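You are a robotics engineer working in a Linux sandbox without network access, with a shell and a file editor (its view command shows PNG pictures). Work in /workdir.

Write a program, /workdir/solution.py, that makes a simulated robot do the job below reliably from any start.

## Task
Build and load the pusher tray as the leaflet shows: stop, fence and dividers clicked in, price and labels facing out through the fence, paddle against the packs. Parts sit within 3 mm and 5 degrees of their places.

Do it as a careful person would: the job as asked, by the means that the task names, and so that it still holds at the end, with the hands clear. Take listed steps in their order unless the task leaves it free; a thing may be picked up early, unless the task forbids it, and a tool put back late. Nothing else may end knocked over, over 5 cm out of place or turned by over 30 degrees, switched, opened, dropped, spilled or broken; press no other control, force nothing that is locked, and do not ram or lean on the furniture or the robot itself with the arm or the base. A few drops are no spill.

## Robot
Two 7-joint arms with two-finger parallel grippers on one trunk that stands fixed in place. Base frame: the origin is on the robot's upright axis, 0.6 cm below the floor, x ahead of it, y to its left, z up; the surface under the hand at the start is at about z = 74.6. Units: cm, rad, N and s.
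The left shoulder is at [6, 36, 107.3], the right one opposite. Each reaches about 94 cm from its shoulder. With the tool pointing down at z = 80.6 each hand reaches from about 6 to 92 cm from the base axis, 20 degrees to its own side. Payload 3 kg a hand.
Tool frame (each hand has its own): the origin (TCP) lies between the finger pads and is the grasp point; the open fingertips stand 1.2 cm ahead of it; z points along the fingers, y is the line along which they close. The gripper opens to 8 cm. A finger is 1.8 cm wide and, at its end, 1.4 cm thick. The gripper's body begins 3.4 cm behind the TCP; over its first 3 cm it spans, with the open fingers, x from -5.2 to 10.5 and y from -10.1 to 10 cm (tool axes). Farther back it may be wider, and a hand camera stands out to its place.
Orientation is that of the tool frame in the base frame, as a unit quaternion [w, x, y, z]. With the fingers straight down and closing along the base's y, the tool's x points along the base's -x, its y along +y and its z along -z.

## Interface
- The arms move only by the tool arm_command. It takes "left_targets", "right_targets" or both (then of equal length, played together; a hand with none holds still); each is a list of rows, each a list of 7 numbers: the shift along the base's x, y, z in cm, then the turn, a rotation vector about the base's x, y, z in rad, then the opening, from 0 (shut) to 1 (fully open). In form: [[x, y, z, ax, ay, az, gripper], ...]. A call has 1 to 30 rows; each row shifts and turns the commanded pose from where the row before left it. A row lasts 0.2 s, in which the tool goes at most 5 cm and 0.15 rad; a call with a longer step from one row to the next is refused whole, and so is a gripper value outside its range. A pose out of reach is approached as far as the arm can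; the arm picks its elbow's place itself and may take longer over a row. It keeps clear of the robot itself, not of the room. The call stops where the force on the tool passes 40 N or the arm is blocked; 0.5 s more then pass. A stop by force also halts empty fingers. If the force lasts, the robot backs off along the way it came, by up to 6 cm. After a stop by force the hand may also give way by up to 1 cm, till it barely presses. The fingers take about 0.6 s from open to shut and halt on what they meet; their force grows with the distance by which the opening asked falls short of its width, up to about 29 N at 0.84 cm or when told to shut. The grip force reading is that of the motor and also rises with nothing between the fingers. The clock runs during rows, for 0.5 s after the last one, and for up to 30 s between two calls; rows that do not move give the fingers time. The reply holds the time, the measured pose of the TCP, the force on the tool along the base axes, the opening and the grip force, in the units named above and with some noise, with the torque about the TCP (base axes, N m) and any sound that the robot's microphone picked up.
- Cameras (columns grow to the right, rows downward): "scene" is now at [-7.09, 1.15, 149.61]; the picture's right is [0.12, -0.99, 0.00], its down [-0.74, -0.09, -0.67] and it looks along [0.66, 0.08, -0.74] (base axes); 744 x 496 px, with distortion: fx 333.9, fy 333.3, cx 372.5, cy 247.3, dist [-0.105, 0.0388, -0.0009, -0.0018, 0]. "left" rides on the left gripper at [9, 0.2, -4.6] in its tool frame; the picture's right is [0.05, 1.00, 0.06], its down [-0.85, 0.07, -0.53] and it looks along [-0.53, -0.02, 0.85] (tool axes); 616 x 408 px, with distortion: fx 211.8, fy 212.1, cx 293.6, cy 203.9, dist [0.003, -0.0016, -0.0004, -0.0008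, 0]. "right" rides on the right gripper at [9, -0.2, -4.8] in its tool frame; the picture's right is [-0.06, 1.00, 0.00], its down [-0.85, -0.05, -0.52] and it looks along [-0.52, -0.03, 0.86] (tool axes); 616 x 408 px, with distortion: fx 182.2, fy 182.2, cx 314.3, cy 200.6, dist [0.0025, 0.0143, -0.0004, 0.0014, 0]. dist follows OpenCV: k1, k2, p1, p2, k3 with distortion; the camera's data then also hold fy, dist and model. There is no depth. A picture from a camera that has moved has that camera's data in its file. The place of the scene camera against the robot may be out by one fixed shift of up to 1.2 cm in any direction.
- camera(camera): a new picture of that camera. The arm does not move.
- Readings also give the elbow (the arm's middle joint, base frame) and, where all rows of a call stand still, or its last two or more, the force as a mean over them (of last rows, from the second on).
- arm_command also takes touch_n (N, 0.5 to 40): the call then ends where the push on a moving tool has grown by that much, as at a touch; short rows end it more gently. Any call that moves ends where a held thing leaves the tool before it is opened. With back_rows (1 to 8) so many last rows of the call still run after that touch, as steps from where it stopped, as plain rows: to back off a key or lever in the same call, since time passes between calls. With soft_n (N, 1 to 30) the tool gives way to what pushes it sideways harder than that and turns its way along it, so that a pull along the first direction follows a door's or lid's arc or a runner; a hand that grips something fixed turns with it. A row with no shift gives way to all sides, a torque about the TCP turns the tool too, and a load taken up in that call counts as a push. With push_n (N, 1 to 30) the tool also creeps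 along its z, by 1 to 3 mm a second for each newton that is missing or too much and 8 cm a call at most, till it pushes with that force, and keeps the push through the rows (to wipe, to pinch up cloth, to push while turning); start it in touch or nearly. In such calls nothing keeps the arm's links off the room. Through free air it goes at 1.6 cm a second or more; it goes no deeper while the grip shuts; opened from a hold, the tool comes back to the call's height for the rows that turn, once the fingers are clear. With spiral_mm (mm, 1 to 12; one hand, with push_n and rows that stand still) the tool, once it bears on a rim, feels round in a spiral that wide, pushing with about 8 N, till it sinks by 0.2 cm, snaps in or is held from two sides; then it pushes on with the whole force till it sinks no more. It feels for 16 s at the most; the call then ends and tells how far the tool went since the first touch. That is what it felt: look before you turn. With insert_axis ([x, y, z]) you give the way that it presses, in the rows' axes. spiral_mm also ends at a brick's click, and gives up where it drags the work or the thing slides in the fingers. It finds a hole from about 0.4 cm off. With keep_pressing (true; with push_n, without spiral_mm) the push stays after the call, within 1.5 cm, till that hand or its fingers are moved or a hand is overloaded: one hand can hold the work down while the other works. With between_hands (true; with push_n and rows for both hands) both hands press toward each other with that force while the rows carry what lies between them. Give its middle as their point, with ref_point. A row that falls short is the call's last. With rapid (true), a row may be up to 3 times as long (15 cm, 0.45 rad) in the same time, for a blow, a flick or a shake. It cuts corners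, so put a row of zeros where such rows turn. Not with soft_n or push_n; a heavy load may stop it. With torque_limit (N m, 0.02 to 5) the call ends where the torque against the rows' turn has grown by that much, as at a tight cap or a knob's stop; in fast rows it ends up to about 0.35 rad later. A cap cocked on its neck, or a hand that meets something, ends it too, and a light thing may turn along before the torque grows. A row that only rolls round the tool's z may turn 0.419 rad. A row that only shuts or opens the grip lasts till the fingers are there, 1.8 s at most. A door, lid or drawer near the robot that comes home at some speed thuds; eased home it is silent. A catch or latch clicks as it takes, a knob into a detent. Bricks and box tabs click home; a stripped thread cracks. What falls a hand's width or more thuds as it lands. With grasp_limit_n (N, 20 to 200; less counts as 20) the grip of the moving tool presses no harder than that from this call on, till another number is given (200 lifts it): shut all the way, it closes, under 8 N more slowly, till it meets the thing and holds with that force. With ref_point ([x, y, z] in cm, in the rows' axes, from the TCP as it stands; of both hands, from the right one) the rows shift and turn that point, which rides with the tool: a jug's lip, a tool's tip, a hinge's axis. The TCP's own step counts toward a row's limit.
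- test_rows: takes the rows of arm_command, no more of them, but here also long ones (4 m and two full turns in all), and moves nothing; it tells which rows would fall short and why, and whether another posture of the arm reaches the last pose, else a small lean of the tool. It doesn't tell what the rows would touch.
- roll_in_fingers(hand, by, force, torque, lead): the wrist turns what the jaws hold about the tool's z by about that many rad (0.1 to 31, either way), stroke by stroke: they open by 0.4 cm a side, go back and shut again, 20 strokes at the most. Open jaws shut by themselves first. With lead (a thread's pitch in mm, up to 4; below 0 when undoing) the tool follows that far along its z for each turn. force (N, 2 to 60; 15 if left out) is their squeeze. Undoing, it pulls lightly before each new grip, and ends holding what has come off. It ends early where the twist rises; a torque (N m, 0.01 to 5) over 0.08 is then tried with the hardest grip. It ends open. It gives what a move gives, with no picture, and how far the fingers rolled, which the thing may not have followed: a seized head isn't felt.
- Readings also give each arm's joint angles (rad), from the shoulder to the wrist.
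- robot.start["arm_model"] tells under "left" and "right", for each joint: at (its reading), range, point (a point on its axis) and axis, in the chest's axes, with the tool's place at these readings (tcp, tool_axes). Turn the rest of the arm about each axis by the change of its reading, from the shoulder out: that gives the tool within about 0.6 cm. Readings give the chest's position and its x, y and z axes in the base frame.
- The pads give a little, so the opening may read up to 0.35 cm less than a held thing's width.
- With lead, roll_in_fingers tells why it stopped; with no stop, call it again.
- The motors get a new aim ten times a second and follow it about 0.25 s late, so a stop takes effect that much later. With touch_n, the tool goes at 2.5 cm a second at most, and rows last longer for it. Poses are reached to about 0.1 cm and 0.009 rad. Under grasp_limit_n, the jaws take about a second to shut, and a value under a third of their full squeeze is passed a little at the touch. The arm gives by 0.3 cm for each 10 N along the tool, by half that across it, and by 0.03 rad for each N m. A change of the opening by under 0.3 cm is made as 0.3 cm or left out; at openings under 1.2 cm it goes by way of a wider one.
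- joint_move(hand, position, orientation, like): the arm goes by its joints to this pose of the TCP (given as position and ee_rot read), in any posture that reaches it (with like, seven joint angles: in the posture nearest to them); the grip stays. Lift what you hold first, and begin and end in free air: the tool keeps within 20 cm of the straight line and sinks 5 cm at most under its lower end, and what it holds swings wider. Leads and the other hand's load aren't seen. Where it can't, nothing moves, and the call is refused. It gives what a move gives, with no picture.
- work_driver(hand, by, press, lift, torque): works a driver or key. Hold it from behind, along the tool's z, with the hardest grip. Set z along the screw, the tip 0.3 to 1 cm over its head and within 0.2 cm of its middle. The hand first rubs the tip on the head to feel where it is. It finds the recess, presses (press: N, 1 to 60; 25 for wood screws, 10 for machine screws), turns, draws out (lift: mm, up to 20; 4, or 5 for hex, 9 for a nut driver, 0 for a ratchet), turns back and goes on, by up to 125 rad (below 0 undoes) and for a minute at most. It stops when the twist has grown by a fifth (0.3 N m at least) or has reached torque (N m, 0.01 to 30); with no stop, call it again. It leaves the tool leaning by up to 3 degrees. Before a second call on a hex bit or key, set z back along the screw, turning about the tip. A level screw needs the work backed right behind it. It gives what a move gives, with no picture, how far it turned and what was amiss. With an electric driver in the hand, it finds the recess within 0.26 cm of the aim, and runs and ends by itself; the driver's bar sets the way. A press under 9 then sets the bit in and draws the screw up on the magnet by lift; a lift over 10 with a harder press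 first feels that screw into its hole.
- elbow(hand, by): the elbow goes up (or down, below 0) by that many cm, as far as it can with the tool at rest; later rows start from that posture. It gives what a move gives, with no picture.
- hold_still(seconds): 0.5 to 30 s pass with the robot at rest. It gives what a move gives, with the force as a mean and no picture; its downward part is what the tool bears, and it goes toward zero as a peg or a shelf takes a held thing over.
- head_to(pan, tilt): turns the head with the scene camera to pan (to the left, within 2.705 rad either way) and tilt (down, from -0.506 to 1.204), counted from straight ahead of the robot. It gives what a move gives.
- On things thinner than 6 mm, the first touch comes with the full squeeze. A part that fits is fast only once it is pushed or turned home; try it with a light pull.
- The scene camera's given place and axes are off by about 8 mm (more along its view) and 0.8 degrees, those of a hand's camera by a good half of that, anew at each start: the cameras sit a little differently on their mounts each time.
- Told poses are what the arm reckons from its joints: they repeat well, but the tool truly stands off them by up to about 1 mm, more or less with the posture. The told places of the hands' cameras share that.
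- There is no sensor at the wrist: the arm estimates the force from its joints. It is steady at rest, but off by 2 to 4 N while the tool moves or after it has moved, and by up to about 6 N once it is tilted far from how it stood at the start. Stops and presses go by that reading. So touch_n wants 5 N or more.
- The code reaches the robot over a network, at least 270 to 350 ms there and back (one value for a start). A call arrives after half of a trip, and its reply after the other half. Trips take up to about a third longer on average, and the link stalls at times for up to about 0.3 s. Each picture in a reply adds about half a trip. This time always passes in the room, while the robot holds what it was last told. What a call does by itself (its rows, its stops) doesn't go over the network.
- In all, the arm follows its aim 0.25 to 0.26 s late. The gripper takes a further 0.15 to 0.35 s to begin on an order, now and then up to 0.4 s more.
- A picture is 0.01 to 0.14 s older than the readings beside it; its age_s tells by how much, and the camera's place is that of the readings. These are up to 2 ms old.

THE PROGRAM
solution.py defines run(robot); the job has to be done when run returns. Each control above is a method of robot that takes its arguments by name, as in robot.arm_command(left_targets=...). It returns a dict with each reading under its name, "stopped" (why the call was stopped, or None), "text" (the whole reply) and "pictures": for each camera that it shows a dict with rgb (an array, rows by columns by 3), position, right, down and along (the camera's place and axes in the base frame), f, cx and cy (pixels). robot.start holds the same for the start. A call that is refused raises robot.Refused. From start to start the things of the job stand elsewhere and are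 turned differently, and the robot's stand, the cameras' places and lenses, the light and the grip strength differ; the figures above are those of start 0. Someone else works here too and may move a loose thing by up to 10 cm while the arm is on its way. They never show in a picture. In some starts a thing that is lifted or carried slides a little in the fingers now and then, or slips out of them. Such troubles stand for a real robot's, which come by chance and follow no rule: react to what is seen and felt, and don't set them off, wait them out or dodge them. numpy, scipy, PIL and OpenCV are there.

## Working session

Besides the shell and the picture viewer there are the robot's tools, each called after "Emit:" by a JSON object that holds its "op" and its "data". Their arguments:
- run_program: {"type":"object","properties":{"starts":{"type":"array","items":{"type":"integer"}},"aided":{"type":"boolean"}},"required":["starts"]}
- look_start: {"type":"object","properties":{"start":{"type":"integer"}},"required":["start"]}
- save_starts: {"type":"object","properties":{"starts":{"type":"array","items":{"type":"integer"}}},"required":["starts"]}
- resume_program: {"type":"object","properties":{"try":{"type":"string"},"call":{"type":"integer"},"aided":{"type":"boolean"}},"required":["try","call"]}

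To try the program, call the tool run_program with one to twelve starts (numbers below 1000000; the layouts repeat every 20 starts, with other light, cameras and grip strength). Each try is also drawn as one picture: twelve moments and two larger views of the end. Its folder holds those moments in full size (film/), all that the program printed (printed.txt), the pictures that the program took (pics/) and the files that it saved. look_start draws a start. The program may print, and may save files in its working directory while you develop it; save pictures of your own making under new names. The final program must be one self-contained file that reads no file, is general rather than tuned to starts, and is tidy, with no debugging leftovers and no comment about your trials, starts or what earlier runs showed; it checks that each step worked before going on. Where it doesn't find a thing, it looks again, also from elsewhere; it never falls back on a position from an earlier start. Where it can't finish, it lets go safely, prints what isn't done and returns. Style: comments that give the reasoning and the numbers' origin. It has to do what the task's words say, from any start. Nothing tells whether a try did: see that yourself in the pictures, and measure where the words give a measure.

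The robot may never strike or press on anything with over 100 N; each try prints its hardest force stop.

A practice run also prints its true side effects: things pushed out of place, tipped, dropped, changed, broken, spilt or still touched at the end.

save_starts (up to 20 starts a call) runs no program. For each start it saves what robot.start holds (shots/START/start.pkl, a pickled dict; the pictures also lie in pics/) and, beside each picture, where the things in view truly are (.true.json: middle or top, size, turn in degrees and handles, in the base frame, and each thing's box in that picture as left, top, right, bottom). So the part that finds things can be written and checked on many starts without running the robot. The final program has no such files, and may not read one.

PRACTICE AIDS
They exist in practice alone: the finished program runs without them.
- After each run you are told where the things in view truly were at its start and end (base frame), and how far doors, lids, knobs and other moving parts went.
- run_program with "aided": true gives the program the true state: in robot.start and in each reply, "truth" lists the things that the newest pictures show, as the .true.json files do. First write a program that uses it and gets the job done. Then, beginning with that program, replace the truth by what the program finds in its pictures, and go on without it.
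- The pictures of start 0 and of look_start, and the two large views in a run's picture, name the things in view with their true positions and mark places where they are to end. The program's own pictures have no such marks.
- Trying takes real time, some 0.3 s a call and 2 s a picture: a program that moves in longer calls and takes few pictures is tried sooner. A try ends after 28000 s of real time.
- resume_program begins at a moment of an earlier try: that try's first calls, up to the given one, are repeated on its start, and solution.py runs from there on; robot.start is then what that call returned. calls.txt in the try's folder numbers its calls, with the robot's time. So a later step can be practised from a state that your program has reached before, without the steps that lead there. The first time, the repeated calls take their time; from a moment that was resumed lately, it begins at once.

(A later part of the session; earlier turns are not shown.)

```bash
cd /workdir && head -c 1500 runs/054_start308/calls.txt; echo; echo ...; cat dev/rec.py dev/c.py dev/mont.py; wc -l dev/*.py; cat src/f_plan.py
```

```text
1 1.6 s arm_command
2 4.1 s joint_move
3 5.6 s arm_command
4 8.2 s joint_move
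5 8.6 s camera
6 17.4 s joint_move
7 19.4 s joint_move
8 19.8 s camera
9 22.6 s joint_move
10 23.0 s camera
11 25.5 s joint_move
12 25.9 s camera
13 29.1 s joint_move
14 29.6 s camera
15 32.0 s joint_move
16 34.5 s joint_move
17 36.8 s joint_move
18 39.7 s joint_move
19 40.1 s camera
20 43.7 s joint_move
21 44.1 s camera
22 46.7 s joint_move
23 47.1 s camera
24 50.0 s joint_move
25 50.4 s camera
26 52.8 s joint_move
27 55.6 s joint_move
28 58.1 s joint_move
29 60.2 s joint_move
30 60.5 s camera
31 63.7 s joint_move
32 64.1 s camera
33 67.3 s joint_move
34 67.8 s camera
35 70.3 s joint_move
36 70.6 s camera
37 73.2 s joint_move
38 75.7 s joint_move
39 78.2 s joint_move
40 78.6 s camera
41 81.9 s joint_move
42 82.3 s camera
43 85.7 s joint_move
44 86.1 s camera
45 88.7 s joint_move
46 89.0 s camera
47 121.8 s joint_move
48 123.7 s joint_move
49 126.2 s joint_move
50 128.4 s joint_move
51 128.8 s test_rows
52 129.3 s camera
53 132.1 s arm_command
54 132.5 s camera
55 134.3 s arm_command
56 137.4 s arm_command
57 138.9 s arm_command
58 140.2 s arm_command
59 141.9 s arm_command
60 144.4 s joint_move
61 144.8 s test_rows
62 149.8 s joint_move
63 150.3 s camera
64 150.9 s camera
65 155.4 s arm_command
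66 157.1 s arm_command
67 158.2 s arm_command
68 159.3 s arm_command
69 160.4 s arm_command
70 161.5 s arm_command
71 162.6 s arm_command
72 165.1 s arm_command
73 166.8 s arm_command
74 168.4 s arm_command

...
import pickle, json, time, traceback
LIMIT=3000
class Recorder:
    """dev only: logs every call and reply (pictures without pixels)"""
    def __init__(s,robot):
        s.r=robot; s.start=robot.start; s.Refused=robot.Refused; s.log=[('start',{},s.thin(robot.start))]; s.n=0; s.truth=robot.start.get('truth')
    def thin(s,r):
        r=dict(r); r['pictures']={k:{a:b for a,b in v.items() if a!='rgb'} for k,v in r.get('pictures',{}).items()}; return r
    def __getattr__(s,name):
        f=getattr(s.r,name)
        def g(**kw):
            s.n+=1
            try: r=f(**kw)
            except s.Refused as e: s.log.append((name,kw,{'refused':str(e)})); raise
            s.log.append((name,kw,s.thin(r)))
            if r.get('time',0)>LIMIT: raise KeyError('dev time limit')
            if r.get('truth'): s.truth=r['truth']
            return r
        return g
    def save(s): pickle.dump(s.log,open('log.pkl','wb'))
# c.py RUN:START hand from to
import pickle,sys,glob,numpy as np
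np.set_printoptions(precision=2,suppress=True,linewidth=170)
d='/workdir/runs/'+sys.argv[1].replace(':','_start'); h={'l':'left','r':'right'}[sys.argv[2]]
calls=[l for l in pickle.load(open(d+'/log.pkl','rb')) if l[0]!='test_rows']
r=list(map(int,sys.argv[3:]))
for a,b in zip(r[::2],r[1::2]):
  for i in range(a,min(b+1,len(calls))):
    n,kw,x=calls[i]
    if n=='camera': print(i,'cam',kw['camera']); continue
    if 'refused' in x: print(i,n,x); continue
    if kw.get('hand',h)!=h or n=='arm_command' and h+'_targets' not in kw: continue
    print(i,n[:5],len(kw.get(h+'_targets',[])),x['time'],np.array(x[h+'_position']),'w',x[h+'_width'],'g',x[h+'_grip_force'],'F',np.array(x[h+'_wrist_force']),(x['stopped'] or '')[22:60],x.get('heard') or '')
import sys,cv2,numpy as np,glob,argparse
ap=argparse.ArgumentParser(); ap.add_argument('f',nargs='+'); ap.add_argument('-c',type=int,default=3); ap.add_argument('-s',type=float,default=1); ap.add_argument('-r',action='store_true'); ap.add_argument('--crop',default=None); ap.add_argument('-o',default='/workdir/tmp/m.png'); ap.add_argument('-g',type=float,default=1)
a=ap.parse_args()
ims=[]
for f in a.f:
    im=cv2.imread(f)
    if a.crop:
        x0,y0,x1,y1=map(int,a.crop.split(',')); im=im[y0:y1,x0:x1]
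    if a.r: im=im[::-1,::-1].copy()
    if a.g!=1: im=(255*(im/255.)**a.g).astype(np.uint8)
    im=cv2.resize(im,None,fx=a.s,fy=a.s,interpolation=cv2.INTER_CUBIC if a.s>=1 else cv2.INTER_AREA)
    p=f.split('/'); cv2.putText(im,(p[1] if len(p)>2 else '')+' '+p[-1][:-4],(3,14),0,0.45,(255,255,0),1)
    ims.append(im)
H=max(i.shape[0] for i in ims); W=max(i.shape[1] for i in ims)
ims=[np.pad(i,((0,H-i.shape[0]),(0,W-i.shape[1]),(0,0))) for i in ims]
while len(ims)%a.c: ims.append(np.zeros_like(ims[0]))
cv2.imwrite(a.o,np.vstack([np.hstack(ims[i:i+a.c]) for i in range(0,len(ims),a.c)]))
   52 dev/base.py
   13 dev/c.py
   20 dev/drop.py
   15 dev/e1.py
   53 dev/e2.py
   52 dev/e3.py
   52 dev/e4.py
   39 dev/e5.py
   25 dev/e6.py
    4 dev/ed.py
   18 dev/end.py
   27 dev/exp1.py
  105 dev/lib.py
   20 dev/m1.py
   47 dev/m2.py
   29 dev/m3.py
   22 dev/m4.py
   24 dev/mkres.py
   17 dev/mont.py
   14 dev/near.py
   20 dev/rec.py
   14 dev/show.py
   14 dev/truth.py
   94 dev/vis0.py
   43 dev/wrap.py
  833 total
# ---------------------------------------------------------------------------------------------
# Choosing grasps. A thing that lies on the wrong face, or within the wrong arm's reach, is set
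# down on the way and taken anew; a pack that leaves the hand no room is set aside first.
# ---------------------------------------------------------------------------------------------

FINGERTIP = 1.2     # ahead of the TCP
SLACK = 0.6         # least room between open fingers and a thing, both sides together
BRUSHING = 0.6      # a hand that comes nearer than this to a pack might knock it over
RUN_UP = 0.5        # room between the fingertips and what they are about to push
DETOUR = 4.0        # cost of one more move; a barely usable grasp costs about as much

# grasp: the tool's pose in the thing's frame as it lies. hold: the thing's pose in the shut hand.
# taker: the move by which the other hand takes the thing over, if the place is in the air.
Move = collections.namedtuple("Move", "arm grasp hold width place final blockers taker", defaults=(None, False, [], None))


class Grasps:
    """Tool poses in a thing's frame, each with the width between the fingers and a cost."""

    def __init__(self, rows):
        self.tools, self.widths, self.costs = map(np.array, zip(*rows))

    def move(self, arm, number, **more):
        return Move(arm, self.tools[number], inverse(self.tools[number]), self.widths[number])._replace(**more)


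def pinches_of(thing):
    """Each pinch of the thing, from all round its closing axis, as far as the thing leaves room."""
    pad = np.array([(x, 0, z) for x in np.linspace(-0.8, 0.8, 7) for z in np.linspace(-0.4, 1.1, 7)])
    for point, axis, width, cost in thing.kind.pinches:
        width, ahead = width * thing.scale, np.roll(axis, 1)
        tools = [thing.sized(pose(point, np.c_[np.cross(y, ahead), y, ahead])) @ turn(angle * Y)
                 for y in (axis, -axis) for angle in np.arange(0, 360, 5) * DEG]
        # The hand has to stay clear of the thing's other parts even if it comes 2 mm off.
        centres, radii = hand_balls([T @ shift(x, 0, 0.15) for T in tools for x in (-0.15, 0.15)], width + 0.2)
        for tool, gap in zip(tools, (thing.body.gap(centres) - radii).reshape(len(tools), -1).min(axis=1)):
            covered = (thing.body.gap(carry(tool, pad + (width / 2 - 0.05) * Y)) < 0).mean() if gap > 0.03 else 0
            if covered > 0.2:
                yield tool, width, cost + (1 - covered) ** 2


def presses_on(spot, angles=range(0, 360, 15), leans=range(-30, 31, 10)):
    """Poses of the shut hand with its fingertips on a spot, given as a pose whose z points out of the thing."""
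    return Grasps((spot @ turn(angle * DEG * Z) @ DOWN @ turn(lean * DEG * Y) @ shift(0.8 * np.sign(lean), 0, -FINGERTIP),
                   0, abs(lean) / 8) for angle in angles for lean in leans)


def pushes_on(paddle, point):
    """Poses of the shut hand with its fingertips RUN_UP before or behind a point of the paddle."""
    spot, side = paddle.sized(pose(point)), np.sign(point[0])
    for lean, roll, way in itertools.product(np.arange(0, 41, 5) * DEG, np.arange(-20, 21, 5) * DEG, TWO_WAYS):
        # The two fingertips together are 1.8 cm long and 2.8 cm wide.
        tool = (spot @ shift(z=1.5 * abs(roll)) @ turn(roll * X) @ turn(side * lean * Y)
                @ shift(0.9 * side, 0, FINGERTIP) @ way @ DOWN)
        centres, radii = hand_balls(tool, 0)
        if (paddle.body.gap(centres) - radii - 0.2 * (radii > 1.2)).min() > -0.1:
            yield shift(side * RUN_UP) @ tool, 0, 12 * abs(roll)


def grasp_costs(room, thing, grasps, places, movable=(), wanted=True, slant=0.4):
    """Cost of each grasp (place by arm by grasp) with the thing at each place; infinite where it can't be.

    slant is the sine of the angle by which the fingers may close off the level; at 1 the hand may point anywhere.
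    """
    tools = np.reshape(places, (-1, 1, 4, 4)) @ grasps.tools
    costs = np.full((len(places), 2, len(grasps.tools)), np.inf)
    lean, off_level = np.arccos(np.clip(-tools[..., 2, 2], -1, 1)), abs(tools[..., 2, 1])
    place, grasp = np.nonzero(wanted & ((lean < 73 * DEG) & (off_level < slant) | (slant == 1)))
    centres, radii = hand_balls(tools[place, grasp], grasps.widths[grasp] + SLACK)
    over_table = (centres[..., 2] - radii).min(axis=1) - room.table
    usable = over_table > (-0.2 if thing.kind is DIVIDER else 0.1)     # beside a divider, the fingers feel for it
    gaps = np.zeros(len(place))
    others = room.besides(thing) if room.holder(thing) else room.things
    gaps[usable] = room.gaps_to([t for t in others if t not in (thing, *movable)], centres[usable], radii)
    usable &= gaps > 0.05
    if not usable.any():
        return costs
    place, grasp, centres = place[usable], grasp[usable], centres[usable]
    base = grasps.costs[grasp] + lean[place, grasp] ** 2 + 0.3 / (gaps[usable] + 0.1) + 0.1 / np.maximum(over_table[usable], 0.1)
    for other in movable:
        gaps = room.gaps_to([other], centres, radii)
        base += np.where(gaps < BRUSHING, 1.5 * DETOUR, 0.2 * (FAR - gaps))
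    for number, arm in enumerate(room.arms):
        joints, strain = arm.postures(tools[place, grasp])
        links, sizes = arm.balls(tools[place, grasp], joints, 0)
        links, sizes = links[:, len(radii):], sizes[len(radii):]
        gaps = np.minimum(room.gaps_to(room.things, links, sizes), (links[..., 2] - sizes).min(axis=1) - room.table)
        for T in arm.shunned:       # what went wrong once is not tried again while there is another way
            strain += 2 * (np.linalg.norm((tools[place, grasp] - T) * [3, 3, 3, 1], axis=(1, 2)) < 1)
        costs[place, number, grasp] = np.where(gaps > 1, base + 1.5 * strain, np.inf)
    return costs


def ways_to_take(thing):
    """How the thing may be taken to lie, in its own frame, and at what cost."""
    yield from ((way, 0) for way in thing.kind.ways)
    if thing.kind is CARD:
        # At the very end of the arm's reach the hand has to lean across the card. The fingers
        # then tip the card, and its light holder rocks a little till the card is out.
        pinch = thing.sized(pose(CARD.pinches[0][0]))
        for angle in (-20, -15, -10, -5, 5, 10, 15, 20):
            yield pinch @ turn(angle * DEG * X) @ inverse(pinch), abs(angle) * DETOUR / 5


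def plan(room, thing, goals, drawbacks=0, movable=()):
    """The next move on the cheapest way that takes the thing to one of the goals, each with its drawback; or None."""
    holder = room.holder(thing)
    rows = list(pinches_of(thing))
    grasps = Grasps(rows + [(inverse(holder.hold), holder.width, 0)] if holder else rows)
    ways, extra = map(np.array, zip(*ways_to_take(thing)))
    if holder:
        take = np.full((1, 2, len(grasps.tools)), np.inf)
        take[0, room.arms.index(holder), -1] = 0
    else:
        take = grasp_costs(room, thing, grasps, thing.pose @ ways, movable, slant=0.9) + extra[:, None, None]

    places = goals
    onward = put = grasp_costs(room, thing, grasps, goals, movable) + np.reshape(drawbacks, (-1, 1, 1))
    # A single stop needs only the grasps that work at either end; more stops need them all.
    at_ends = np.isfinite(np.concatenate([take, put])).any(axis=(0, 1))
    for stops, wanted, worth in ((1, at_ends, DETOUR), (3, True, 3 * DETOUR)) if thing.kind is not CARD else ():
        if (take.min(axis=0) + onward.min(axis=0, initial=np.inf)).min() > take.min() + put.min(initial=np.inf) + worth:
            rests = room.resting_places(thing)
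            there = grasp_costs(room, thing, grasps, rests, movable, wanted)
            if holder and np.isinf(there[..., -1]).all():
                # It has slid so that the hand would meet the table first: it is let go from just above.
                held = np.arange(len(grasps.tools)) == len(rows)
                there = np.minimum(there, grasp_costs(room, thing, grasps, up(1.5, np.array(rests)), movable, held))
            places, onward = goals + rests, put
            for _ in range(stops):
                remaining = (there + onward.min(axis=0)).min(axis=(1, 2)) + DETOUR
                onward = np.concatenate([put, there + remaining[:, None, None]])

    total = take.min(axis=0) + onward.min(axis=0, initial=np.inf)
    if np.isinf(total.min()):
        return plan_handover(room, thing, grasps, take[0], put.min(axis=0, initial=np.inf))
    arm, grasp = np.unravel_index(total.argmin(), total.shape)
    way, place, tool = ways[take[:, arm, grasp].argmin()], onward[:, arm, grasp].argmin(), grasps.tools[grasp]
    hand = hand_balls([thing.pose @ way @ tool, places[place] @ tool], grasps.widths[grasp] + SLACK)
    plan.cost = (total.min(), take[:, arm, grasp].min())  # DEV
    return grasps.move(room.arms[arm], grasp, grasp=way @ tool, place=places[place], final=place < len(goals),
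                       blockers=[other for other in movable if room.gaps_to([other], *hand).min() < BRUSHING])


def plan_handover(room, thing, grasps, take, put):
    """A divider on its side can't be turned up on the table: one hand holds it up, and the other takes it."""
    gives, gets = [np.isfinite(costs).any(axis=0) for costs in (take, put)]
    if thing.kind is not DIVIDER or not gives.any() or not gets.any():
        return None
    places = [shift(46, y, room.table + 25) @ turn(angle * DEG * Z) for y in (-8, 8) for angle in range(0, 360, 30)]
    give = (take + grasp_costs(room, thing, grasps, places, (), gives, slant=1))[..., gives]
    get = (put + grasp_costs(room, thing, grasps, places, (), gets))[..., gets]
    takers = hand_balls(grasps.tools[gets], 3)
    clear = [gaps_between(*takers, *hand_balls(tool, OPEN)) > PASSING for tool in grasps.tools[gives]]
    total = give[..., None] + get[:, ::-1, None] + np.where(clear, 0, np.inf)
    for _ in range(600):
        place, number, first, second = np.unravel_index(total.argmin(), total.shape)
        if np.isinf(total.min()):
            break
        plan.cost = (total.min(), 0)  # DEV
        moves = [grasps.move(room.arms[number], np.flatnonzero(gives)[first], place=places[place]),
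                 grasps.move(room.arms[1 - number], np.flatnonzero(gets)[second], place=places[place])]
        balls = [m.arm.balls(m.place @ m.grasp, m.arm.postures(m.place @ m.grasp)[0], m.width) for m in moves]
        if gaps_between(*balls[0], *balls[1]) > PASSING:
            return moves[0]._replace(taker=moves[1])
        total[place, number, first] = np.inf
    return None


def nudges(room, thing):
    """How fingertips on a thing's top can move it, as (their poses in a frame, that frame's path, drawback)."""
    if thing.kind is PACK and abs(thing.pose[2, 1]) > 0.8:
        # On its face a pack is too wide for the jaws, but fingertips can roll it over a long edge till it tips, at
        # about 60 degrees. Its foot skids once the push is 19 degrees off upright. So the tips bear first with their
        # outer side, where the edge's rounding of 0.7 begins, and then with their inner side; at last they go straight down.
        upward, half = np.sign(thing.pose[2, 1]) * Y, thing.body.high - thing.body.middle
        for outward in (X, -X):
            edge, path = thing.pose @ pose(thing.body.middle + half * (outward - upward) - 0.7 * outward,
                                           np.c_[outward, np.cross(upward, outward), upward]), []
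            for angle in np.arange(0, (57, 49)[len(room.stuck[thing]) % 2], 8) * DEG:     # every other time, farther
                ahead = np.clip(angle, 8 * DEG, 24 * DEG) - angle
                side = shift(0.9 * np.sign(ahead))
                path.append(edge @ turn(angle * Y) @ shift(-0.9, 0, 2 * half[1]) @ side @ turn(ahead * Y) @ inverse(side))
            yield presses_on(np.eye(4), (0, 180), (0,)), path + [up(-far, path[-1]) for far in (0.7, 1.4, 2.1)], 0
    heights = carry(thing.pose, thing.body.corners)[:, 2]
    top, drags = np.r_[thing.middle[:2], heights.max()], []
    lengths = (4,) if room.propped(thing, room.besides(thing)) else (4, 8, 14, 20)      # what it lies on may come along
    for angle, length in itertools.product(np.arange(0, 360, 10) * DEG, lengths):
        path = [pose(turn(angle * Z)[:3, 0] * far) @ thing.pose for far in np.linspace(0, length, 8)]
        end = carry(path[-1], thing.body.middle)
        gaps, overhang = room.gaps_at(thing, path), room.overhang(end)
        if gaps.min() > min(gaps[0], 0.4) - 0.15 and overhang < max(room.overhang(thing.middle) - 2, -1.5):
            # A hand can turn most freely about half a metre from its shoulder.
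            stretch = abs(min(np.linalg.norm((end - arm.shoulder)[:2]) for arm in room.arms) - 50) / 3
            in_vain = sum(max(0, 10 - np.linalg.norm(end - spot)) for spot in room.stuck[thing])
            drags.append((path, 4 * DETOUR + room.crowding(thing, path[-1]) - gaps[-1] + max(overhang, 0) + stretch + in_vain))
    for path, drawback in sorted(drags, key=lambda drag: drag[1])[:12]:
        yield presses_on(inverse(thing.pose) @ pose(top), leans=(-20, 0, 20)), path, drawback


def card_costs(room, card, places, goal):
    """For each place of the card, the cost of taking it to the goal in one move, packs aside."""
    grasps, packs = Grasps(pinches_of(card)), room.of_kind(PACK)
    costs = grasp_costs(room, card, grasps, places, packs) + grasp_costs(room, card, grasps, [goal], packs)
    return costs.min(axis=(1, 2))


def within_one_reach(room, card, goal):
    return np.isfinite(card_costs(room, card, [card.pose @ way for way, _ in ways_to_take(card)], goal)).any()


def handing_places(room, card, goal):
    """Places for the card's holder from which one hand can take the card to the goal, with their costs."""
    places = room.resting_places(card.base)
    return places, card_costs(room, card, [T @ inverse(card.base.pose) @ card.pose for T in places], goal)
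```

```bash
cd /workdir && cat runs/054_start308/printed.txt | head -5; awk '$2>1230' runs/054_start308/calls.txt | grep camera | awk '{printf "%s:%d ",$1,$2}'; echo; ls runs/054_start308/pics/*.png | sed 's/.*\///;s/.png//' | tail -130 | tr '\n' ' '; cat src/e_room.py
```

```text
Trouble: the spring does not go into its seat
Trouble: the spring does not go into its seat
Trouble: stopped in row 6 (left hand): the held thing left the tool; the commanded pose is now the measured one
Trouble: the fingers missed the fence
Trouble: the fingers missed the fence
578:1245 580:1249 591:1270 592:1271 621:1317 622:1317 625:1327 626:1327 628:1330 629:1331 631:1333 632:1334 636:1339 637:1339 643:1350 654:1372 655:1372 676:1410 677:1410 683:1422 694:1445 697:1454 699:1459 701:1463 704:1499 714:1523 715:1524 736:1561 737:1562 751:1597 753:1600 755:1603 757:1606 770:1662 772:1666 774:1669 776:1672 779:1705 781:1708 793:1737 796:1741 799:1745 802:1750 804:1784 806:1787 808:1790 810:1793 812:1827 814:1830 816:1832 818:1834 820:1868 822:1871 824:1873 826:1876 828:1911 830:1914 832:1916 834:1918 836:1951 838:1954 840:1956 842:1958 844:1991 846:1994 848:1996 850:1998 852:2031 854:2034 856:2037 858:2039 860:2072 862:2075 864:2077 866:2080 868:2113 870:2116 872:2118 874:2120 876:2153 878:2156 880:2158 882:2160 884:2194 886:2197 888:2199 890:2201 892:2234 894:2237 896:2239 898:2241 
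370_left 373_left 375_left 381_right 388_left 391_left 393_left 396_left 399_left 404_left 406_left 413_right 420_left 423_left 426_left 428_left 431_left 434_left 436_left 442_right 444_right 454_left 455_right 459_left 490_left 492_left 505_right 506_left 539_right 546_left 548_left 560_right 561_left 576_left 578_right 584_left 586_left 598_right 599_left 633_right 635_right 647_left 648_right 677_left 678_right 681_left 682_right 684_left 685_right 687_left 688_right 693_left 694_right 700_left 711_right 712_left 734_left 735_right 741_left 752_left 755_left 757_left 759_left 763_left 773_right 774_left 795_left 796_right 811_left 813_left 815_left 817_left 830_left 832_left 835_left 837_left 840_left 842_left 854_left 857_left 860_left 863_left 866_left 868_left 870_left 872_left 874_left 876_left 878_left 880_left 882_left 884_left 886_left 888_left 891_left 893_left 895_left 897_left 899_left 901_left 903_left 905_left 907_left 909_left 911_left 913_left 916_left 918_left 920_left 922_left 924_left 926_left 928_left 930_left 932_left 934_left 936_left 938_left 941_left 943_left 945_left 947_left 949_left 951_left 953_left 955_left 957_left 959_left 961_left 963_left # ---------------------------------------------------------------------------------------------
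# Keeping clear
# ---------------------------------------------------------------------------------------------

FAR = 4.0           # gaps wider than this are all alike
PASSING = 2.2       # gap kept at speed: the arm lags behind its aim and rounds corners
TALLEST = 11.0      # no part of the kit stands higher
LOW = 1.6           # about the height of the track and the holders, on which a falling part may stay


class Room:
    """What is known to be in the way: the table, the things on it and the two arms."""

    def __init__(self, arms, table):
        self.arms, self.table = arms, table
        self.things = []
        self.lost = []          # those of them that have to be sought anew
        self.stuck = collections.defaultdict(list)      # where each has lain and could not be picked up
        self.footing = box((20, 110), 50, (table,))     # the part of the table on which the kit lies
        self.unseen = TALLEST   # until the table is surveyed, a pack may be anywhere

    def other(self, arm):
        return self.arms[self.arms[0] is arm]

    def of_kind(self, kind):
        return [thing for thing in self.things if thing.kind is kind]

    @property
    def track(self):
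        return self.things[0]

    def holder(self, thing):
        return next((arm for arm in self.arms if arm.load is thing), None)

    def move(self, thing, to):
        """Note that a thing, with all that sits in it, is now at that pose."""
        for rider in self.things:
            if rider.base is thing:
                self.move(rider, to @ inverse(thing.pose) @ rider.pose)
        thing.pose = to

    def along(self, thing):
        """How far behind the track's middle the thing is."""
        return (inverse(self.track.pose) @ thing.pose)[0, 3]

    def slide(self, paddle, to):
        """Note that the paddle has slid along the rail to that x, and the packs before it as far as they had to."""
        packs = sorted((pack for pack in self.of_kind(PACK) if pack.base), key=self.along, reverse=True)
        for number, thing in enumerate([paddle, *packs]):
            ahead = (PACK_TO_PADDLE + (number - 1) * PACK_PITCH) * thing.scale
            far = min(to - ahead - self.along(thing), 0) if number else to - self.along(thing)
            self.move(thing, pose(far * self.track.pose[:3, 0]) @ thing.pose)

    def besides(self, thing):
        """All things but this one and what sits in it."""
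        return [t for t in self.things if thing is None or thing not in (t, t.base)]

    def movable_for(self, thing):
        """The packs that may be set aside to get at that thing."""
        return [] if self.holder(thing) or thing.kind is PACK else [pack for pack in self.of_kind(PACK) if not pack.base]

    def clashes(self, thing, others):
        """Whether the thing would lie partly inside the table or another thing."""
        points = carry(thing.pose, thing.look.points)
        return points[:, 2].min() < self.table - 0.5 or any(
            (other.look.gap(carry(inverse(other.pose), points)) < -0.35).any() for other in others)

    def propped(self, thing, others):
        """Whether one of the others is near enough to hold the thing off the table."""
        return min(other.gap(carry(thing.pose, thing.body.points)).min() for other in others) < 0.5

    def overhang(self, spots):
        """How far spots lie outside the footing. The table's edges are not known, but it lies under that."""
        sides = ConvexHull(self.footing[:, :2]).equations
        return (spots[..., :2] @ sides[:, :2].T + sides[:, 2]).max(axis=-1)

    def gaps_at(self, thing, places):
        """The gaps that the thing would leave to the others at these places."""
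        points = thing.body.points[::5]
        return self.gaps_to(self.besides(thing), np.array([carry(T, points) for T in places]), 0)

    def resting_places(self, thing):
        """Poses in which the thing can be left on free spots of the table."""
        if thing.kind is CARD:      # it can't be picked off the bare table
            return [holder.pose @ way @ thing.sized(CARD_IN_HOLDER) for holder in self.of_kind(CARD_HOLDER) for way in TWO_WAYS]
        spots = grid(self.footing.mean(axis=0), 40, 60, 1.5).reshape(-1, 3)
        spots = spots[self.overhang(spots) < -1.5]
        room = np.min([t.gap(spots) for t in self.things], axis=0)
        rests = thing.kind.rests[:{PADDLE: 3, FENCE: 3, STOP: 3, PACK: 2, DIVIDER: 2}.get(thing.kind, 1)]
        rests += [PADDLE_TOPPLING] * (thing.kind is PADDLE and bool(thing.pose[2, 2] < 0.3))
        places = []
        for _ in range(12):
            spot = spots[room.argmax()]
            room[np.linalg.norm(spots - spot, axis=1) < 10] = 0
            places += [thing.resting(rest, spot, angle) for rest in rests for angle in np.arange(0, 360, 30) * DEG]
        return [T for T, gap in zip(places, self.gaps_at(thing, places)) if gap > 2]

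    def crowding(self, thing, place):
        """How much the thing would hinder a hand, 10 cm wide to each side, at the other parts."""
        middle = carry(place, thing.body.middle)
        return sum(max(0, 17 - t.gap(middle)) / 2 for t in self.things
                   if t is not thing and t.kind in (TRACK, PADDLE, SPRING, FENCE, STOP, CARD, DIVIDER))

    def gaps_to(self, things, centres, radii):
        """For each row of balls, its least gap to the things and to the room around the table."""
        x, y, z = np.moveaxis(centres, 2, 0).copy()
        radii = np.broadcast_to(radii, x.shape)
        # There may be a wall right behind the kit, and signs as tall as the leaflet on the next tables.
        low, high = self.footing.min(axis=0), self.footing.max(axis=0)
        aside, height = np.maximum(low[1] - y, y - high[1]), z - self.table
        around = np.minimum(high[0] + 8 - x, np.maximum(height - 30, 0.7 * (height + 11 - aside)))
        gaps = np.minimum(around - radii, FAR)
        within = radii + FAR
        for thing in things:
            corners = carry(thing.pose, thing.body.corners)
            middle, half = (corners.max(axis=0) + corners.min(axis=0)) / 2, np.ptp(corners, axis=0) / 2
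            near = np.nonzero((abs(x - middle[0]) - half[0] < within) & (abs(y - middle[1]) - half[1] < within)
                              & (z - middle[2] - half[2] < within))
            gaps[near] = np.minimum(gaps[near], thing.gap(centres[near]) - radii[near])
        return gaps.min(axis=1)

    def gaps_to_other_arm(self, arm, centres, radii):
        other = self.other(arm)
        return gaps_between(centres, radii, *other.balls(other.pose, other.joints, other.width))

    def passing_gaps(self, arm, tools, joints):
        """Least gaps of the arm, with what it holds, to everything else, for each tool pose."""
        others = self.besides(arm.load)
        centres, radii = arm.balls(tools, joints, max(arm.width, arm.opening))
        gaps = [self.gaps_to(others, centres, radii), self.gaps_to_other_arm(arm, centres, radii),
                (centres[..., 2] - radii).min(axis=1) - self.table - self.unseen]
        if arm.load:
            points = np.array([carry(T @ arm.hold, arm.load.body.points[::3]) for T in tools])
            gaps += [self.gaps_to(others, points, 0), points[..., 2].min(axis=1) - self.table]
        return np.min(gaps, axis=0)

    def route(self, arm, goal):
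        """The lowest clear way to the goal: straight up, across by the joints, and straight down.

        Gives the tool poses at both ends of the way across and the postures along it, or None.
        """
        ends, (last, strain) = (arm.aim, goal), arm.postures(goal)
        if np.isinf(strain[0]):
            return None
        at_ends = self.passing_gaps(arm, ends, [arm.joints, last[0]])
        for height in min(T[2, 3] for T in ends) + np.array([0, 3, 6, 9, 13, 17, 22, 28, 35]):
            (rise, rising), (fall, falling) = arm.climb(arm.aim, height, arm.joints), arm.climb(goal, height)
            # Legs of one radian at most keep the tool as near to their chords as joint_move wants.
            legs = 1 + int(abs(falling[-1] - rising[-1])[:6].max())
            arched = min(rise[-1][2, 3], fall[-1][2, 3]) < height - 1       # an end is too far off to be raised
            keys = np.linspace(rising[-1], falling[-1], 1 + max(legs, 3 * arched))
            if arched:
                keys[1:-1] = [arm.climb(T, height, q)[1][-1] for T, q in zip(arm.forward(keys)[0], keys)][1:-1]
            # So many cm, at most, does the hand move for one radian of each joint.
            count = 1 + int((abs(np.diff(keys, axis=0)) * [80, 80, 60, 60, 35, 35, 12]).max() / 2.5)
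            across = np.vstack([np.linspace(a, b, 1 + count)[1:] for a, b in zip(keys, keys[1:])])
            tools, joints = np.array([*rise, *arm.forward(across)[0][:-1], *fall]), [*rising, *across[:-1], *falling]
            # Near its ends, a way need be no freer than the end itself.
            wanted = np.min([np.minimum(PASSING, gap - 0.3 + 0.12 * np.linalg.norm((tools - end)[:, :2, 3], axis=1))
                             for gap, end in zip(at_ends, ends)], axis=0)
            if (self.passing_gaps(arm, tools, joints) >= wanted).all():
                return rise[-1], fall[-1], keys[1:]
        return None

    def travel(self, arm, goal, then=(), roughly=False):
        """Take the arm to the goal. Tells whether there is a way, and it reaches the poses meant to follow."""
        route = self.route(arm, goal)
        if not route:
            return False
        lifted, over, postures = route
        pace, stopped = 0.5 if arm.load else 0.8, None
        if lifted[2, 3] > arm.aim[2, 3] or not arm.load and abs(arm.width - arm.opening) > 0.3:
            stopped = arm.go(lifted, pace=pace)
        stopped = stopped or arm.swing(postures, over)
        if not stopped and over[2, 3] > goal[2, 3]:
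            stopped = arm.go(goal, pace=pace)
        distance, angle = apart(arm.pose, goal)
        if stopped or distance > 1 or angle > 3 * DEG:
            arm.aim = arm.pose
            arm.shunned += [] if stopped else [goal, *then]
            if stopped or not roughly or distance > 10:
                raise Trouble(stopped or f"the {arm.name} arm fell short")
        return not then or arm.can_follow(then)

    def park(self, arm):
        """If the way is barred, the other arm leaves first; else this one feels its way up."""
        other = self.other(arm)
        for _ in range(4):
            if arm.parked() or self.travel(arm, arm.parking):
                return
            if other.parked() or other.load or not self.travel(other, other.parking):
                arm.feel(shift(z=6) @ arm.aim, step=0.5, force=10)
        raise Trouble(f"the {arm.name} arm has no way out")

    def make_way(self, arm, tools):
        """Park the other arm if it is near any of these tool poses."""
        joints = arm.postures(tools)[0]
        if not self.other(arm).load and self.gaps_to_other_arm(arm, *arm.balls(tools, joints, OPEN)).min() < PASSING:
            self.park(self.other(arm))

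    def bring(self, arm, goal, then=()):
        """Travel, with the other arm out of the way; an empty hand may start afresh from its parking place."""
        self.make_way(arm, [goal, *then])
        for first in [None] + [a for a in (self.other(arm), arm) if not a.load]:
            if first:
                self.park(first)
            if self.travel(arm, goal, then):
                return
        arm.shunned += [goal, *then]
        raise Trouble(f"the {arm.name} arm has no clear way")
```

```bash
cd /workdir && P=runs/054_start308/pics; python dev/mont.py $P/741_left.png $P/752_left.png $P/755_left.png $P/811_left.png $P/813_left.png $P/830_left.png $P/832_left.png $P/840_left.png $P/842_left.png $P/854_left.png $P/857_left.png $P/860_left.png -c 3 -s 0.8 -r -g 0.8; sed -n '683,694p;738,802p' runs/054_start308/calls.txt | awk '{printf "%s:%d:%s ",$1,$2,substr($4,1,3)}'
```

```text
683:1422:cam 684:1424:arm 685:1427:arm 686:1430:arm 687:1432:arm 688:1434:hol 689:1436:arm 690:1439:arm 691:1441:arm 692:1444:joi 693:1445:arm 694:1445:cam 738:1568:arm 739:1570:joi 740:1571:tes 741:1573:arm 742:1575:arm 743:1577:arm 744:1582:arm 745:1585:arm 746:1586:arm 747:1588:arm 748:1592:joi 749:1594:arm 750:1597:joi 751:1597:cam 752:1600:joi 753:1600:cam 754:1603:joi 755:1603:cam 756:1606:joi 757:1606:cam 758:1637:arm 759:1640:joi 760:1640:tes 761:1642:arm 762:1645:arm 763:1647:arm 764:1652:arm 765:1654:arm 766:1656:arm 767:1657:arm 768:1659:arm 769:1662:joi 770:1662:cam 771:1665:joi 772:1666:cam 773:1668:joi 774:1669:cam 775:1671:joi 776:1672:cam 777:1704:joi 778:1704:tes 779:1705:cam 780:1707:arm 781:1708:cam 782:1710:arm 783:1716:arm 784:1718:arm 785:1720:arm 786:1722:arm 787:1724:hol 788:1726:arm 789:1729:arm 790:1731:arm 791:1735:joi 792:1736:arm 793:1737:cam 794:1738:arm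 795:1741:joi 796:1741:cam 797:1743:joi 798:1745:arm 799:1745:cam 800:1747:arm 801:1749:joi 802:1750:cam 
```

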